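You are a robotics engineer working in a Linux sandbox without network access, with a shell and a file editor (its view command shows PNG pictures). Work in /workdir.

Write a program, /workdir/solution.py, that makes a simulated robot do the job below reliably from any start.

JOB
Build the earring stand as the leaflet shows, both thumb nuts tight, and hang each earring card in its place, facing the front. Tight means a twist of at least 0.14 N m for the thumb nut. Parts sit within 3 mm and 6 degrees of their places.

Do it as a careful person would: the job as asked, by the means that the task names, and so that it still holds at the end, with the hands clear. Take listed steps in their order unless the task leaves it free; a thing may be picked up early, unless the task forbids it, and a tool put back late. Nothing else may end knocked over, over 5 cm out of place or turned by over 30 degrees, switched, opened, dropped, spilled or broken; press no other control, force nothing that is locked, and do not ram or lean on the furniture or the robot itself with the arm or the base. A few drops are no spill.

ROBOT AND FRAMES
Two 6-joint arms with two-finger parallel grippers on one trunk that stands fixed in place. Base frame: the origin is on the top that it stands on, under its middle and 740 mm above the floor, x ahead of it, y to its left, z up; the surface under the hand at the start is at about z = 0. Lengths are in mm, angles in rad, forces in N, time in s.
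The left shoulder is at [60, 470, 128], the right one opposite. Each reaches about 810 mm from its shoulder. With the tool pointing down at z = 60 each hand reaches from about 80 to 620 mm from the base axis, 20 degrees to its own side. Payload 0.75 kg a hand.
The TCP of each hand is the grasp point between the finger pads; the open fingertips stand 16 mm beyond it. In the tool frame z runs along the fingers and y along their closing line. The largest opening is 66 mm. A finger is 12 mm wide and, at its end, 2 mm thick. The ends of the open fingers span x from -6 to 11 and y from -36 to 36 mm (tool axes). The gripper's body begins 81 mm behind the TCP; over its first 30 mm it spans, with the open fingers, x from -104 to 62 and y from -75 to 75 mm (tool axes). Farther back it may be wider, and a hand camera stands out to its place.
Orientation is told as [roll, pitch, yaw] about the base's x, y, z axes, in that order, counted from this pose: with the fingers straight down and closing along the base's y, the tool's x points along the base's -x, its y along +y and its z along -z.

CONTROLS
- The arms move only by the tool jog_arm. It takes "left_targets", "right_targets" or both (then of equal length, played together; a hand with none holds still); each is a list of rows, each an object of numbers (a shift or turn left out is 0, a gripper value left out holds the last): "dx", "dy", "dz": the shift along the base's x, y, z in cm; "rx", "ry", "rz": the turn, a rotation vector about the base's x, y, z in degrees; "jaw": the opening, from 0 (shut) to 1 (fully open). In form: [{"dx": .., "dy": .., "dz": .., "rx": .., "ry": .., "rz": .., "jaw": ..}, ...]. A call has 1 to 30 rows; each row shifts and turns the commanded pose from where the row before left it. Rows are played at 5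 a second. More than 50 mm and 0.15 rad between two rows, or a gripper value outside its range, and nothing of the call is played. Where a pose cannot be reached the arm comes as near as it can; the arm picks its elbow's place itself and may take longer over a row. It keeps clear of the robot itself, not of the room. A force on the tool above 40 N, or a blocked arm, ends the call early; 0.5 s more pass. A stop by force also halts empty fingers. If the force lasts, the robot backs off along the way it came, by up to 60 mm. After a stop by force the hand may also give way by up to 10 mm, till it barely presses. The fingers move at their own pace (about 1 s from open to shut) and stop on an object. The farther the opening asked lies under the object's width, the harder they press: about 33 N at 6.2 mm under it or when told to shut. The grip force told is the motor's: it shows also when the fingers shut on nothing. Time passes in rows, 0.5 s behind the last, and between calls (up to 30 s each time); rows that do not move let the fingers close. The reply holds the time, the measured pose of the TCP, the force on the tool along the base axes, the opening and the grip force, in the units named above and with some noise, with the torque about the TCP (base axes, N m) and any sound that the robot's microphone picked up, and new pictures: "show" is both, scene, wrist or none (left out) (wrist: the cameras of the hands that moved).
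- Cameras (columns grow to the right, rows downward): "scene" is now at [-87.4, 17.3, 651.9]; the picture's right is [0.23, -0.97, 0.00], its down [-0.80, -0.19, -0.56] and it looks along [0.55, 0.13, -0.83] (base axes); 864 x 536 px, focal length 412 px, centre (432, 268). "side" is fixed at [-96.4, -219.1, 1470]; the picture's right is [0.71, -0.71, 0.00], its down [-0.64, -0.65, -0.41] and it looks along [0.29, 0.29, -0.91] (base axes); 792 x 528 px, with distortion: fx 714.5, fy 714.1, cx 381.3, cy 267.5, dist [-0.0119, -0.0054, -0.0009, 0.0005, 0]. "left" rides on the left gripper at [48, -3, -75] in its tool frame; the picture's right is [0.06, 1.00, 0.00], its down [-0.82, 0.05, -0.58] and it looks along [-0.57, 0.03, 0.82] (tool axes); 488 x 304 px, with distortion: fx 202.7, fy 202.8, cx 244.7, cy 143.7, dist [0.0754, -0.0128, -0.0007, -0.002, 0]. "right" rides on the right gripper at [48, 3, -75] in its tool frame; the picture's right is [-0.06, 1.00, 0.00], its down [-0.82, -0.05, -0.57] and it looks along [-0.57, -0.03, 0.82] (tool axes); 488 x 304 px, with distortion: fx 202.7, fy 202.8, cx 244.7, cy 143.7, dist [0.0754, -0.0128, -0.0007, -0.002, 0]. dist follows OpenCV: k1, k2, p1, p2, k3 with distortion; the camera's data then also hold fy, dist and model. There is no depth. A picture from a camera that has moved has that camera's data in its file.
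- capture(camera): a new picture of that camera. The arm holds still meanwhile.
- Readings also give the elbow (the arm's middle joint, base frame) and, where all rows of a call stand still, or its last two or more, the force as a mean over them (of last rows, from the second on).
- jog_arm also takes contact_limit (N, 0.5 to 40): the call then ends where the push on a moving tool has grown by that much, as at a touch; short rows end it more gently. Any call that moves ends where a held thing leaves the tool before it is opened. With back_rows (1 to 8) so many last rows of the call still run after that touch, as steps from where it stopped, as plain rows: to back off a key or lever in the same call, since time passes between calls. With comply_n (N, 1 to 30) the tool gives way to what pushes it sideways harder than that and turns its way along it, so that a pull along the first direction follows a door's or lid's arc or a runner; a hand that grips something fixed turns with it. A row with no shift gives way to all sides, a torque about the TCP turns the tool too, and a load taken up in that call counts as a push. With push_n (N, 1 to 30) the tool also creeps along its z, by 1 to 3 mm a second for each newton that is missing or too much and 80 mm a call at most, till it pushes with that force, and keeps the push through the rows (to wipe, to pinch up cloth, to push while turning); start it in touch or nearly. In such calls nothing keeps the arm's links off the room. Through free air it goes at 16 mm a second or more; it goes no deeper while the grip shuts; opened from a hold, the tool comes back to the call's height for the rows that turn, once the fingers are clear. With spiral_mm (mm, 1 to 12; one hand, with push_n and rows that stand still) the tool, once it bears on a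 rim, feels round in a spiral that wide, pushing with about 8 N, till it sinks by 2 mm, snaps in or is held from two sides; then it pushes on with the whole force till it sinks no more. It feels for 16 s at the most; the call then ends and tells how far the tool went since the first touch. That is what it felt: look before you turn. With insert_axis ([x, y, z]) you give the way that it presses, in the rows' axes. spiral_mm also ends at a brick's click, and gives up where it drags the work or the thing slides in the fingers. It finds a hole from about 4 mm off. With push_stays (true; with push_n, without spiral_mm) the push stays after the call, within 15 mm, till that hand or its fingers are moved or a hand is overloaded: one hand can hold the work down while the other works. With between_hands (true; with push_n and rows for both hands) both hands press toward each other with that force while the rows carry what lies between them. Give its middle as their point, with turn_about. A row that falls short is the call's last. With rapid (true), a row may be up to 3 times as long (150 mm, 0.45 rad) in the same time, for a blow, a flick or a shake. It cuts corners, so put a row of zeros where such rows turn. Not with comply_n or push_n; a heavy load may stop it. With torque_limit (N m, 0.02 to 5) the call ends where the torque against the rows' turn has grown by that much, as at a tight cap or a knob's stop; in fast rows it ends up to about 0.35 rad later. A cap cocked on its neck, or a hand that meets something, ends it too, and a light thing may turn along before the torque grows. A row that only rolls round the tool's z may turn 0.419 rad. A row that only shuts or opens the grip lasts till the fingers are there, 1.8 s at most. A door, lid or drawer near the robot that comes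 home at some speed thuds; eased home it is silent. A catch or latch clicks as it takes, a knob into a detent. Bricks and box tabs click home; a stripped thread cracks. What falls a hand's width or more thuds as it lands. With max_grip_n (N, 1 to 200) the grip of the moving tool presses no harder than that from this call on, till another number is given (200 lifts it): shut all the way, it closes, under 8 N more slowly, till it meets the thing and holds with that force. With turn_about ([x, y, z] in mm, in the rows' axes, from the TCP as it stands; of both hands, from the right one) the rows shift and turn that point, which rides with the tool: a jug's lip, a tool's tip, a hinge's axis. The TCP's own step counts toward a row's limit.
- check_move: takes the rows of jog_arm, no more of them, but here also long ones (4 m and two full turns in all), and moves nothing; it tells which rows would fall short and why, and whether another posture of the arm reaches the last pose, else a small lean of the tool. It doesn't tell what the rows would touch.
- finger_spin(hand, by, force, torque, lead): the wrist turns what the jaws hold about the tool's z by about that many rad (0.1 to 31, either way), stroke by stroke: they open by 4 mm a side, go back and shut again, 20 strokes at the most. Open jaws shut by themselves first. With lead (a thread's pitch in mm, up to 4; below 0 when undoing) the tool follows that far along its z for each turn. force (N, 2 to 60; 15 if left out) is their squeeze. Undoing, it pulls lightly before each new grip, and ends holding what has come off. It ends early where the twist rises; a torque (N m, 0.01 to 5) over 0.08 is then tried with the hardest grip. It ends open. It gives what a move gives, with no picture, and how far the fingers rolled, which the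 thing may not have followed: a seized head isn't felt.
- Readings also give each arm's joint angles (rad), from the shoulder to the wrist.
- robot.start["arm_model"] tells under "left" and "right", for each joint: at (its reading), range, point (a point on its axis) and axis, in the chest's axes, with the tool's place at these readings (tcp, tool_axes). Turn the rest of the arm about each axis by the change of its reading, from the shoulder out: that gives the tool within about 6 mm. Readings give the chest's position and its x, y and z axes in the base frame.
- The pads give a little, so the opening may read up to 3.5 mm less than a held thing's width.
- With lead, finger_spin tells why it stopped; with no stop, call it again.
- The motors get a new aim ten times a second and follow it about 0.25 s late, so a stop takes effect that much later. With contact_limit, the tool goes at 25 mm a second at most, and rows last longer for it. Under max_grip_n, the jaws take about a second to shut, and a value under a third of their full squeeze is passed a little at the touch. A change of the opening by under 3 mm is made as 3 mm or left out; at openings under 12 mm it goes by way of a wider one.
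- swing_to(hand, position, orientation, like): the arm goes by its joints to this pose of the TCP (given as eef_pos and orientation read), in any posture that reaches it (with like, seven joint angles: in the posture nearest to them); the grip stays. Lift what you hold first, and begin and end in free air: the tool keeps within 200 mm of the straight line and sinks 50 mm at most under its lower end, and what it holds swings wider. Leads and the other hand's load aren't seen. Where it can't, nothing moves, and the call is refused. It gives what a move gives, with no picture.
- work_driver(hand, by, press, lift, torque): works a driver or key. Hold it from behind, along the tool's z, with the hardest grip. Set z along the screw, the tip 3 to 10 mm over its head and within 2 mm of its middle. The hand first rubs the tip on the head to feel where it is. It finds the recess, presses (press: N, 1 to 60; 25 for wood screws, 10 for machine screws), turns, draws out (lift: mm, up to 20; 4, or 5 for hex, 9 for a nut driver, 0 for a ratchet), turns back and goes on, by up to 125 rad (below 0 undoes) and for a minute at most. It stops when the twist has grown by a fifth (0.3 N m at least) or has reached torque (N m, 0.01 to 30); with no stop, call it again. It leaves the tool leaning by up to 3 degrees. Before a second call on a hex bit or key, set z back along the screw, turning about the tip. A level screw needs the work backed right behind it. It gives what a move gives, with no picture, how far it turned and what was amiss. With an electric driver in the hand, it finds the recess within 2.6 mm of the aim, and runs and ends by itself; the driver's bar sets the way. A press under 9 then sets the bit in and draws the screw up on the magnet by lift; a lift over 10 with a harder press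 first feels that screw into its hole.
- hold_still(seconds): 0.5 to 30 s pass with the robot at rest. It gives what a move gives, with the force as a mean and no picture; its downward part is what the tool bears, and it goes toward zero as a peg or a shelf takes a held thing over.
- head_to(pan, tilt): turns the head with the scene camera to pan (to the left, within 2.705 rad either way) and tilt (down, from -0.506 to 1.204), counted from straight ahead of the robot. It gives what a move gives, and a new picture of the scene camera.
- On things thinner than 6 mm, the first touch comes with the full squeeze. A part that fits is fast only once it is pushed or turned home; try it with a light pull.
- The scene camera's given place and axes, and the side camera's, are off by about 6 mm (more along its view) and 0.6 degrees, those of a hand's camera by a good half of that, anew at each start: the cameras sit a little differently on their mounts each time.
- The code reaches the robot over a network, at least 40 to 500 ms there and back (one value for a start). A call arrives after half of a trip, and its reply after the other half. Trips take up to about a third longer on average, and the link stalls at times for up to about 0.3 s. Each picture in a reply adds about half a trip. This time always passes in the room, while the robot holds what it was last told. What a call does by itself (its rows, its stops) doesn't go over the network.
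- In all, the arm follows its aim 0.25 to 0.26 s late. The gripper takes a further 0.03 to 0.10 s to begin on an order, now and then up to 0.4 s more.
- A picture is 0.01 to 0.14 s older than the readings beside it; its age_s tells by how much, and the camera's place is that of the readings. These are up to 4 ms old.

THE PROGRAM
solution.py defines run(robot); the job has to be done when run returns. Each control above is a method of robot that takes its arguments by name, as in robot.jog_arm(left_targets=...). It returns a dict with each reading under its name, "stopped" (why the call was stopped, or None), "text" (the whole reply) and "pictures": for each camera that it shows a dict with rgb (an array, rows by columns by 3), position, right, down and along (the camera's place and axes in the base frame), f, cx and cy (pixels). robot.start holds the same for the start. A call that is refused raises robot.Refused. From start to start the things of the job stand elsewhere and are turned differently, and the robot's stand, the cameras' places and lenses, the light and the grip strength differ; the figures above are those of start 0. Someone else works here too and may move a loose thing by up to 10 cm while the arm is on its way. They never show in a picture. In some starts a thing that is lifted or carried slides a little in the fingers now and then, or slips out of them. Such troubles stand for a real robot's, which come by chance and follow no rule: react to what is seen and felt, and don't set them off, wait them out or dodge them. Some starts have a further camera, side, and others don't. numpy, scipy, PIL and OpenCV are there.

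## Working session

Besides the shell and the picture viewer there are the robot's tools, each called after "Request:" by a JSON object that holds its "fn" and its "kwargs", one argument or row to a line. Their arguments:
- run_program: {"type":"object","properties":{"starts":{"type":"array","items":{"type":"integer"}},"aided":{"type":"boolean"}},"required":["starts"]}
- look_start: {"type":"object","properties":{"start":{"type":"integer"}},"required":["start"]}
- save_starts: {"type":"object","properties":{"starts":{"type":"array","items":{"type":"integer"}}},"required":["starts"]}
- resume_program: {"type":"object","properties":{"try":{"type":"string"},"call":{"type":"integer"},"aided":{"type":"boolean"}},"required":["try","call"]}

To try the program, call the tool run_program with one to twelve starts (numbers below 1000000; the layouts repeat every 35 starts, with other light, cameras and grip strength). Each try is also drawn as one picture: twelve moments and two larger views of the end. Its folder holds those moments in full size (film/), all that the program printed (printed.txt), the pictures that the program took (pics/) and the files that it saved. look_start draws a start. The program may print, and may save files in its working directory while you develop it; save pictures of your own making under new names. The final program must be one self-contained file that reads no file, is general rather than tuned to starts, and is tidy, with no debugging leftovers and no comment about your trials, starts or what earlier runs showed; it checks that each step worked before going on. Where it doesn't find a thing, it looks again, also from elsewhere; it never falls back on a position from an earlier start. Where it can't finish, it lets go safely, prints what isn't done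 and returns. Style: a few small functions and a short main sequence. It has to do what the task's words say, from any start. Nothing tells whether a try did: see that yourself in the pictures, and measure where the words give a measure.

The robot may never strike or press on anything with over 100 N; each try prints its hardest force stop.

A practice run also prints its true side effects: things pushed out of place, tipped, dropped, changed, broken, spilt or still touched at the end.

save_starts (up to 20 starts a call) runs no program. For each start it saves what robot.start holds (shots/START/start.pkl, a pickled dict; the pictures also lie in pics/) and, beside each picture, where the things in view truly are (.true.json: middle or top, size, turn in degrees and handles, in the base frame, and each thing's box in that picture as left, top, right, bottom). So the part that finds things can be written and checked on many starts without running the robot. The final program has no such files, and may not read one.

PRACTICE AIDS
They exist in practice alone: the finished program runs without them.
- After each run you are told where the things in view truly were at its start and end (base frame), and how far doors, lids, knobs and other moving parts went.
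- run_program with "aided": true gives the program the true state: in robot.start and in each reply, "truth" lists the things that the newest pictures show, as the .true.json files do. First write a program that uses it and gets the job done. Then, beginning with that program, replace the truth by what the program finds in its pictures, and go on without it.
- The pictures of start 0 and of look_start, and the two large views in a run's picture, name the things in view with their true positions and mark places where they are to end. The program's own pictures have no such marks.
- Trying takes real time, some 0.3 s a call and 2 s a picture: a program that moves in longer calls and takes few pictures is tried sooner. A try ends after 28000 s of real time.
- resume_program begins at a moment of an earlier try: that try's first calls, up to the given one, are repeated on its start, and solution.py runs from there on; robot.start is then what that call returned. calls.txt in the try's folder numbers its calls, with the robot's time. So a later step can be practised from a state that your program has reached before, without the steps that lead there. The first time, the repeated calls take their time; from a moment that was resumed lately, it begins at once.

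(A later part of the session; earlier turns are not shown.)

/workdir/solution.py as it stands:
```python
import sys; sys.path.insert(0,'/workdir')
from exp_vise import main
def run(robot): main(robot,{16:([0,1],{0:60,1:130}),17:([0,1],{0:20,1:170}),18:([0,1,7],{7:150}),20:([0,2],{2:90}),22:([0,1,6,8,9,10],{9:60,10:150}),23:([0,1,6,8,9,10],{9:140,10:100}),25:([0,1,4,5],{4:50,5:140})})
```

Request:
{"fn": "run_program", "kwargs": {
  "starts": [16,17,18,20,22,23,25],
  "aided": true
}}

```text
start 16: the program ran to its end; ended at 1133 s after 293 calls; force stops 0; side effects: es side0 on the floor; picture: runs/038_start16/film.png
truly, at the start (base frame, mm): earring stand base middle [389.0, 194.0, 18.0], turned 17.0 degrees; stepped side middle [363.0, 514.0, 84.0], turned -92.0 degrees; stepped side middle [362.0, 474.0, 84.0], turned -92.0 degrees; card rail middle [351.0, 360.0, 32.0], turned -2.0 degrees; card rail middle [351.0, 386.0, 32.0], turned -2.0 degrees; card rail middle [352.0, 412.0, 32.0], turned -2.0 degrees; stall sign middle [353.0, 438.0, 45.0], turned -2.0 degrees; earring card middle [416.0, -39.0, 31.0], turned -96.0 degrees; earring card middle [366.0, 23.0, 31.0], turned -96.0 degrees; earring card middle [465.0, -101.0, 31.0], turned -96.0 degrees; earring card middle [354.0, -88.0, 31.0], turned -96.0 degrees; earring card middle [422.0, 17.0, 31.0], turned -96.0 degrees; earring card middle [472.0, -45.0, 31.0], turned -96.0 degrees; earring card middle [410.0, -95.0, 31.0], turned -96.0 degrees; earring card middle [360.0, -33.0, 31.0], turned -96.0 degrees; earring card middle [478.0, 11.0, 31.0], turned -96.0 degrees
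truly, at the end (base frame, mm): earring stand base middle [389.0, 194.0, 18.0], turned 17.0 degrees; stepped side middle [627.0, 507.0, -732.0], turned -95.0 degrees; stepped side middle [470.0, 221.0, 84.0], turned 17.0 degrees; card rail middle [350.0, 360.0, 32.0], turned -2.0 degrees; card rail middle [351.0, 386.0, 32.0], turned -2.0 degrees; card rail middle [352.0, 412.0, 32.0], turned -2.0 degrees; stall sign middle [353.0, 439.0, 45.0], turned -2.0 degrees; earring card middle [416.0, -39.0, 31.0], turned -96.0 degrees; earring card middle [366.0, 23.0, 31.0], turned -96.0 degrees; earring card middle [465.0, -101.0, 31.0], turned -96.0 degrees; earring card middle [354.0, -88.0, 31.0], turned -96.0 degrees; earring card middle [422.0, 17.0, 31.0], turned -96.0 degrees; earring card middle [472.0, -45.0, 31.0], turned -96.0 degrees; earring card middle [410.0, -95.0, 31.0], turned -96.0 degrees; earring card middle [360.0, -33.0, 31.0], turned -96.0 degrees; earring card middle [478.0, 11.0, 31.0], turned -96.0 degrees
['0:injected drop', '1:injected drop', '1:the side is not between the fingers', '1:the side lies where it cannot be gripped', '1:the side is not between the fingers', 'FAILED 1@293']

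start 17: the program ran to its end; ended at 502 s after 150 calls; force stops 0; side effects: none; picture: runs/038_start17/film.png
truly, at the start (base frame, mm): earring stand base middle [354.0, 229.0, 18.0], turned -91.0 degrees; stepped side middle [285.0, 542.0, 84.0], turned -95.0 degrees; stepped side middle [281.0, 502.0, 84.0], turned -95.0 degrees; card rail middle [263.0, 389.0, 32.0], turned -5.0 degrees; card rail middle [266.0, 415.0, 32.0], turned -5.0 degrees; card rail middle [268.0, 441.0, 32.0], turned -5.0 degrees; stall sign middle [270.0, 467.0, 45.0], turned -5.0 degrees; earring card middle [381.0, 5.0, 31.0], turned -91.0 degrees; earring card middle [326.0, 63.0, 31.0], turned -91.0 degrees; earring card middle [436.0, -52.0, 31.0], turned -91.0 degrees; earring card middle [324.0, -49.0, 31.0], turned -91.0 degrees; earring card middle [382.0, 61.0, 31.0], turned -91.0 degrees; earring card middle [437.0, 4.0, 31.0], turned -91.0 degrees; earring card middle [380.0, -51.0, 31.0], turned -91.0 degrees; earring card middle [325.0, 7.0, 31.0], turned -91.0 degrees; earring card middle [438.0, 60.0, 31.0], turned -91.0 degrees
truly, at the end (base frame, mm): earring stand base middle [354.0, 229.0, 18.0], turned -91.0 degrees; stepped side middle [395.0, 377.0, 36.0], turned -172.0 degrees; stepped side middle [355.0, 144.0, 84.0], turned -91.0 degrees; card rail middle [263.0, 389.0, 32.0], turned -5.0 degrees; card rail middle [265.0, 415.0, 32.0], turned -5.0 degrees; card rail middle [268.0, 441.0, 34.0], turned -5.0 degrees; stall sign middle [273.0, 467.0, 45.0], turned -5.0 degrees; earring card middle [381.0, 5.0, 31.0], turned -91.0 degrees; earring card middle [326.0, 63.0, 31.0], turned -91.0 degrees; earring card middle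 [436.0, -52.0, 31.0], turned -91.0 degrees; earring card middle [324.0, -49.0, 31.0], turned -91.0 degrees; earring card middle [382.0, 61.0, 31.0], turned -91.0 degrees; earring card middle [437.0, 4.0, 31.0], turned -91.0 degrees; earring card middle [380.0, -51.0, 31.0], turned -91.0 degrees; earring card middle [325.0, 7.0, 31.0], turned -91.0 degrees; earring card middle [438.0, 60.0, 31.0], turned -91.0 degrees
['0:injected drop', '1:injected drop', '1:the side lies where it cannot be gripped', '1:the side lies where it cannot be gripped', '1:the side lies where it cannot be gripped', 'FAILED 1@150']

start 18: the program ran to its end; ended at 310 s after 148 calls; force stops 0; side effects: es side1 is still touched; picture: runs/038_start18/film.png
truly, at the start (base frame, mm): earring stand base middle [423.0, 195.0, 18.0], turned -90.0 degrees; stepped side middle [354.0, 512.0, 84.0], turned -96.0 degrees; stepped side middle [350.0, 473.0, 84.0], turned -96.0 degrees; card rail middle [330.0, 360.0, 32.0], turned -6.0 degrees; card rail middle [332.0, 386.0, 32.0], turned -6.0 degrees; card rail middle [335.0, 412.0, 32.0], turned -6.0 degrees; stall sign middle [338.0, 438.0, 45.0], turned -6.0 degrees; earring card middle [438.0, -47.0, 31.0], turned -90.0 degrees; earring card middle [382.0, 9.0, 31.0], turned -90.0 degrees; earring card middle [495.0, -102.0, 31.0], turned -90.0 degrees; earring card middle [383.0, -103.0, 31.0], turned -90.0 degrees; earring card middle [438.0, 9.0, 31.0], turned -90.0 degrees; earring card middle [494.0, -46.0, 31.0], turned -90.0 degrees; earring card middle [439.0, -103.0, 31.0], turned -90.0 degrees; earring card middle [382.0, -47.0, 31.0], turned -90.0 degrees; earring card middle [494.0, 10.0, 31.0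], turned -90.0 degrees
truly, at the end (base frame, mm): earring stand base middle [423.0, 195.0, 18.0], turned -90.0 degrees; stepped side middle [354.0, 512.0, 84.0], turned -96.0 degrees; stepped side middle [431.0, 129.0, 110.0], turned -90.0 degrees; card rail middle [330.0, 360.0, 32.0], turned -6.0 degrees; card rail middle [332.0, 386.0, 32.0], turned -6.0 degrees; card rail middle [335.0, 412.0, 32.0], turned -6.0 degrees; stall sign middle [338.0, 438.0, 45.0], turned -6.0 degrees; earring card middle [438.0, -47.0, 31.0], turned -90.0 degrees; earring card middle [382.0, 9.0, 31.0], turned -90.0 degrees; earring card middle [495.0, -102.0, 31.0], turned -90.0 degrees; earring card middle [383.0, -103.0, 31.0], turned -90.0 degrees; earring card middle [438.0, 9.0, 31.0], turned -90.0 degrees; earring card middle [494.0, -46.0, 31.0], turned -90.0 degrees; earring card middle [439.0, -103.0, 31.0], turned -90.0 degrees; earring card middle [382.0, -47.0, 31.0], turned -90.0 degrees; earring card middle [494.0, 10.0, 31.0], turned -90.0 degrees
['0:a side does not go onto its stud', '0:a side does not go onto its stud', '0:the stand is not where it was', '0:the stand is not where it was', 'FAILED 0@148']

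start 20: the program ran to its end; ended at 435 s after 189 calls; force stops 0; side effects: none; picture: runs/038_start20/film.png
truly, at the start (base frame, mm): earring stand base middle [345.0, 184.0, 18.0], turned -86.0 degrees; stepped side middle [283.0, 501.0, 84.0], turned -78.0 degrees; stepped side middle [291.0, 461.0, 84.0], turned -78.0 degrees; card rail middle [306.0, 348.0, 32.0], turned 12.0 degrees; card rail middle [301.0, 374.0, 32.0], turned 12.0 degrees; card rail middle [296.0, 399.0, 32.0], turned 12.0 degrees; stall sign middle [290.0, 425.0, 45.0], turned 12.0 degrees; earring card middle [415.0, -37.0, 31.0], turned -94.0 degrees; earring card middle [363.0, 23.0, 31.0], turned -94.0 degrees; earring card middle [468.0, -96.0, 31.0], turned -94.0 degrees; earring card middle [356.0, -89.0, 31.0], turned -94.0 degrees; earring card middle [419.0, 19.0, 31.0], turned -94.0 degrees; earring card middle [471.0, -40.0, 31.0], turned -94.0 degrees; earring card middle [412.0, -93.0, 31.0], turned -94.0 degrees; earring card middle [359.0, -33.0, 31.0], turned -94.0 degrees; earring card middle [475.0, 16.0, 31.0], turned -94.0 degrees
truly, at the end (base frame, mm): earring stand base middle [347.0, 181.0, 18.0], turned -85.0 degrees; stepped side middle [283.0, 501.0, 84.0], turned -78.0 degrees; stepped side middle [357.0, 96.0, 84.0], turned -84.0 degrees; card rail middle [306.0, 348.0, 32.0], turned 12.0 degrees; card rail middle [301.0, 374.0, 32.0], turned 12.0 degrees; card rail middle [295.0, 399.0, 32.0], turned 12.0 degrees; stall sign middle [290.0, 425.0, 45.0], turned 12.0 degrees; earring card middle [415.0, -37.0, 31.0], turned -94.0 degrees; earring card middle [363.0, 23.0, 31.0], turned -94.0 degrees; earring card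 middle [468.0, -96.0, 31.0], turned -94.0 degrees; earring card middle [356.0, -89.0, 31.0], turned -94.0 degrees; earring card middle [419.0, 19.0, 31.0], turned -94.0 degrees; earring card middle [471.0, -40.0, 31.0], turned -94.0 degrees; earring card middle [412.0, -93.0, 31.0], turned -94.0 degrees; earring card middle [359.0, -33.0, 31.0], turned -94.0 degrees; earring card middle [475.0, 16.0, 31.0], turned -94.0 degrees
['2:injected drop', 'DONE']

start 22: the program ran to its end; ended at 849 s after 318 calls; force stops 0; side effects: none; picture: runs/038_start22/film.png
truly, at the start (base frame, mm): earring stand base middle [375.0, 192.0, 18.0], turned -97.0 degrees; stepped side middle [398.0, 501.0, 84.0], turned -89.0 degrees; stepped side middle [399.0, 461.0, 84.0], turned -89.0 degrees; card rail middle [392.0, 347.0, 32.0], turned 1.0 degrees; card rail middle [392.0, 373.0, 32.0], turned 1.0 degrees; card rail middle [391.0, 399.0, 32.0], turned 1.0 degrees; stall sign middle [391.0, 425.0, 45.0], turned 1.0 degrees; earring card middle [408.0, -33.0, 31.0], turned -94.0 degrees; earring card middle [356.0, 27.0, 31.0], turned -94.0 degrees; earring card middle [460.0, -93.0, 31.0], turned -94.0 degrees; earring card middle [348.0, -85.0, 31.0], turned -94.0 degrees; earring card middle [412.0, 23.0, 31.0], turned -94.0 degrees; earring card middle [464.0, -37.0, 31.0], turned -94.0 degrees; earring card middle [404.0, -89.0, 31.0], turned -94.0 degrees; earring card middle [352.0, -29.0, 31.0], turned -94.0 degrees; earring card middle [468.0, 19.0, 31.0], turned -94.0 degrees
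truly, at the end (base frame, mm): earring stand base middle [375.0, 192.0, 18.0], turned -97.0 degrees; stepped side middle [388.0, 276.0, 84.0], turned -97.0 degrees; stepped side middle [368.0, 107.0, 84.0], turned -97.0 degrees; card rail middle [394.0, 343.0, 36.0], turned 4.0 degrees; card rail middle [392.0, 372.0, 32.0], turned 1.0 degrees; card rail middle [427.0, 185.0, 130.0], turned -97.0 degrees; stall sign middle [391.0, 425.0, 45.0], turned 1.0 degrees; earring card middle [375.0, -37.0, 31.0], turned -87.0 degrees; earring card middle [433.0, 235.0, 117.0], turned -97.0 degrees; earring card middle [433.0, -90.0, 31.0], turned -87.0 degrees; earring card middle [322.0, -96.0, 31.0], turned -87.0 degrees; earring card middle [372.0, 19.0, 31.0], turned -87.0 degrees; earring card middle [431.0, -34.0, 31.0], turned -87.0 degrees; earring card middle [377.0, -93.0, 31.0], turned -87.0 degrees; earring card middle [428.0, 185.0, 117.0], turned -97.0 degrees; earring card middle [428.0, 21.0, 31.0], turned -87.0 degrees
['9:injected drop', '10:injected drop', '10:the cream card does not go onto its rail', '10:the cream card is not on its rail', 'DONE']

start 23: the program ran to its end; ended at 736 s after 277 calls; force stops 0; side effects: none; picture: runs/038_start23/film.png
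truly, at the start (base frame, mm): earring stand base middle [343.0, 199.0, 18.0], turned 174.0 degrees; stepped side middle [305.0, 521.0, 84.0], turned -92.0 degrees; stepped side middle [304.0, 481.0, 84.0], turned -92.0 degrees; card rail middle [292.0, 368.0, 32.0], turned -2.0 degrees; card rail middle [293.0, 394.0, 32.0], turned -2.0 degrees; card rail middle [294.0, 420.0, 32.0], turned -2.0 degrees; stall sign middle [295.0, 446.0, 45.0], turned -2.0 degrees; earring card middle [386.0, -20.0, 31.0], turned -83.0 degrees; earring card middle [323.0, 29.0, 31.0], turned -83.0 degrees; earring card middle [448.0, -69.0, 31.0], turned -83.0 degrees; earring card middle [337.0, -83.0, 31.0], turned -83.0 degrees; earring card middle [379.0, 35.0, 31.0], turned -83.0 degrees; earring card middle [441.0, -13.0, 31.0], turned -83.0 degrees; earring card middle [393.0, -76.0, 31.0], turned -83.0 degrees; earring card middle [330.0, -27.0, 31.0], turned -83.0 degrees; earring card middle [435.0, 42.0, 31.0], turned -83.0 degrees
truly, at the end (base frame, mm): earring stand base middle [343.0, 199.0, 18.0], turned 174.0 degrees; stepped side middle [427.0, 188.0, 84.0], turned 174.0 degrees; stepped side middle [258.0, 205.0, 84.0], turned 174.0 degrees; card rail middle [292.0, 367.0, 32.0], turned -2.0 degrees; card rail middle [293.0, 393.0, 32.0], turned -2.0 degrees; card rail middle [338.0, 146.0, 130.0], turned -6.0 degrees; stall sign middle [295.0, 445.0, 45.0], turned -2.0 degrees; earring card middle [268.0, -8.0, 37.0], turned -99.0 degrees; earring card middle [388.0, 142.0, 117.0], turned 175.0 degrees; earring card middle [315.0, -70.0, 33.0], turned -99.0 degrees; earring card middle [204.0, -55.0, 42.0], turned -99.0 degrees; earring card middle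 [277.0, 47.0, 37.0], turned -99.0 degrees; earring card middle [323.0, -17.0, 33.0], turned -99.0 degrees; earring card middle [259.0, -63.0, 37.0], turned -99.0 degrees; earring card middle [337.0, 146.0, 117.0], turned 174.0 degrees; earring card middle [332.0, 37.0, 33.0], turned -99.0 degrees
['9:injected drop', '9:the black card does not go onto its rail', '9:the black card does not go onto its rail', '10:injected drop', 'DONE']

start 25: the program ran to its end; ended at 392 s after 161 calls; force stops 0; side effects: none; picture: runs/038_start25/film.png
truly, at the start (base frame, mm): earring stand base middle [384.0, 249.0, 18.0], turned -74.0 degrees; stepped side middle [326.0, 562.0, 84.0], turned -89.0 degrees; stepped side middle [327.0, 522.0, 84.0], turned -89.0 degrees; card rail middle [322.0, 408.0, 32.0], turned 1.0 degrees; card rail middle [321.0, 434.0, 32.0], turned 1.0 degrees; card rail middle [321.0, 460.0, 32.0], turned 1.0 degrees; stall sign middle [320.0, 486.0, 45.0], turned 1.0 degrees; earring card middle [424.0, -2.0, 31.0], turned -87.0 degrees; earring card middle [365.0, 51.0, 31.0], turned -87.0 degrees; earring card middle [482.0, -56.0, 31.0], turned -87.0 degrees; earring card middle [370.0, -61.0, 31.0], turned -87.0 degrees; earring card middle [421.0, 54.0, 31.0], turned -87.0 degrees; earring card middle [479.0, 0.0, 31.0], turned -87.0 degrees; earring card middle [426.0, -58.0, 31.0], turned -87.0 degrees; earring card middle [368.0, -5.0, 31.0], turned -87.0 degrees; earring card middle [477.0, 56.0, 31.0], turned -87.0 degrees
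truly, at the end (base frame, mm): earring stand base middle [384.0, 249.0, 18.0], turned -74.0 degrees; stepped side middle [362.0, 330.0, 84.0], turned -74.0 degrees; stepped side middle [410.0, 167.0, 84.0], turned -74.0 degrees; card rail middle [361.0, 242.0, 74.0], turned -74.0 degrees; card rail middle [398.0, 252.0, 102.0], turned -74.0 degrees; card rail middle [320.0, 461.0, 32.0], turned 2.0 degrees; stall sign middle [320.0, 487.0, 45.0], turned 2.0 degrees; earring card middle [424.0, -2.0, 31.0], turned -87.0 degrees; earring card middle [365.0, 51.0, 31.0], turned -87.0 degrees; earring card middle [482.0, -56.0, 31.0], turned -87.0 degrees; earring card middle [370.0, -61.0, 31.0], turned -87.0 degrees; earring card middle [421.0, 54.0, 31.0], turned -87.0 degrees; earring card middle [479.0, 0.0, 31.0], turned -87.0 degrees; earring card middle [426.0, -58.0, 31.0], turned -87.0 degrees; earring card middle [368.0, -5.0, 31.0], turned -87.0 degrees; earring card middle [477.0, 56.0, 31.0], turned -87.0 degrees
['4:injected drop', '5:injected drop', 'DONE']
```

```bash
cd /workdir && wc -l src/*.py && cat sol.sh && cat build.py
```

```text
  124 src/a_geom.py
   98 src/b_parts.py
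  185 src/c_view.py
   71 src/c_wsearch.py
  191 src/d_arm.py
   78 src/e_world.py
  223 src/f_cell.py
   79 src/g_survey.py
   45 src/h_sides.py
  121 src/i_nuts.py
   73 src/j_bars.py
   75 src/k_tray.py
   78 src/l_cards.py
  207 src/m_search.py
  189 src/n_vise.py
  122 src/p_main.py
 1959 total
#!/bin/bash
# sol.sh "args of main" [module]
cat > /workdir/solution.py <<X
import sys; sys.path.insert(0,'/workdir')
from ${2:-devcell} import main
def run(robot): main(robot$1)
X
"joins src/*.py into solution.py"
import glob,sys
parts=[open(f).read().strip('\n') for f in sorted(glob.glob('/workdir/src/[a-z]_*.py')) if not any(k in f for k in sys.argv[1:])]
open('/workdir/solution.py','w').write('\n\n\n'.join(parts)+'\n')
```

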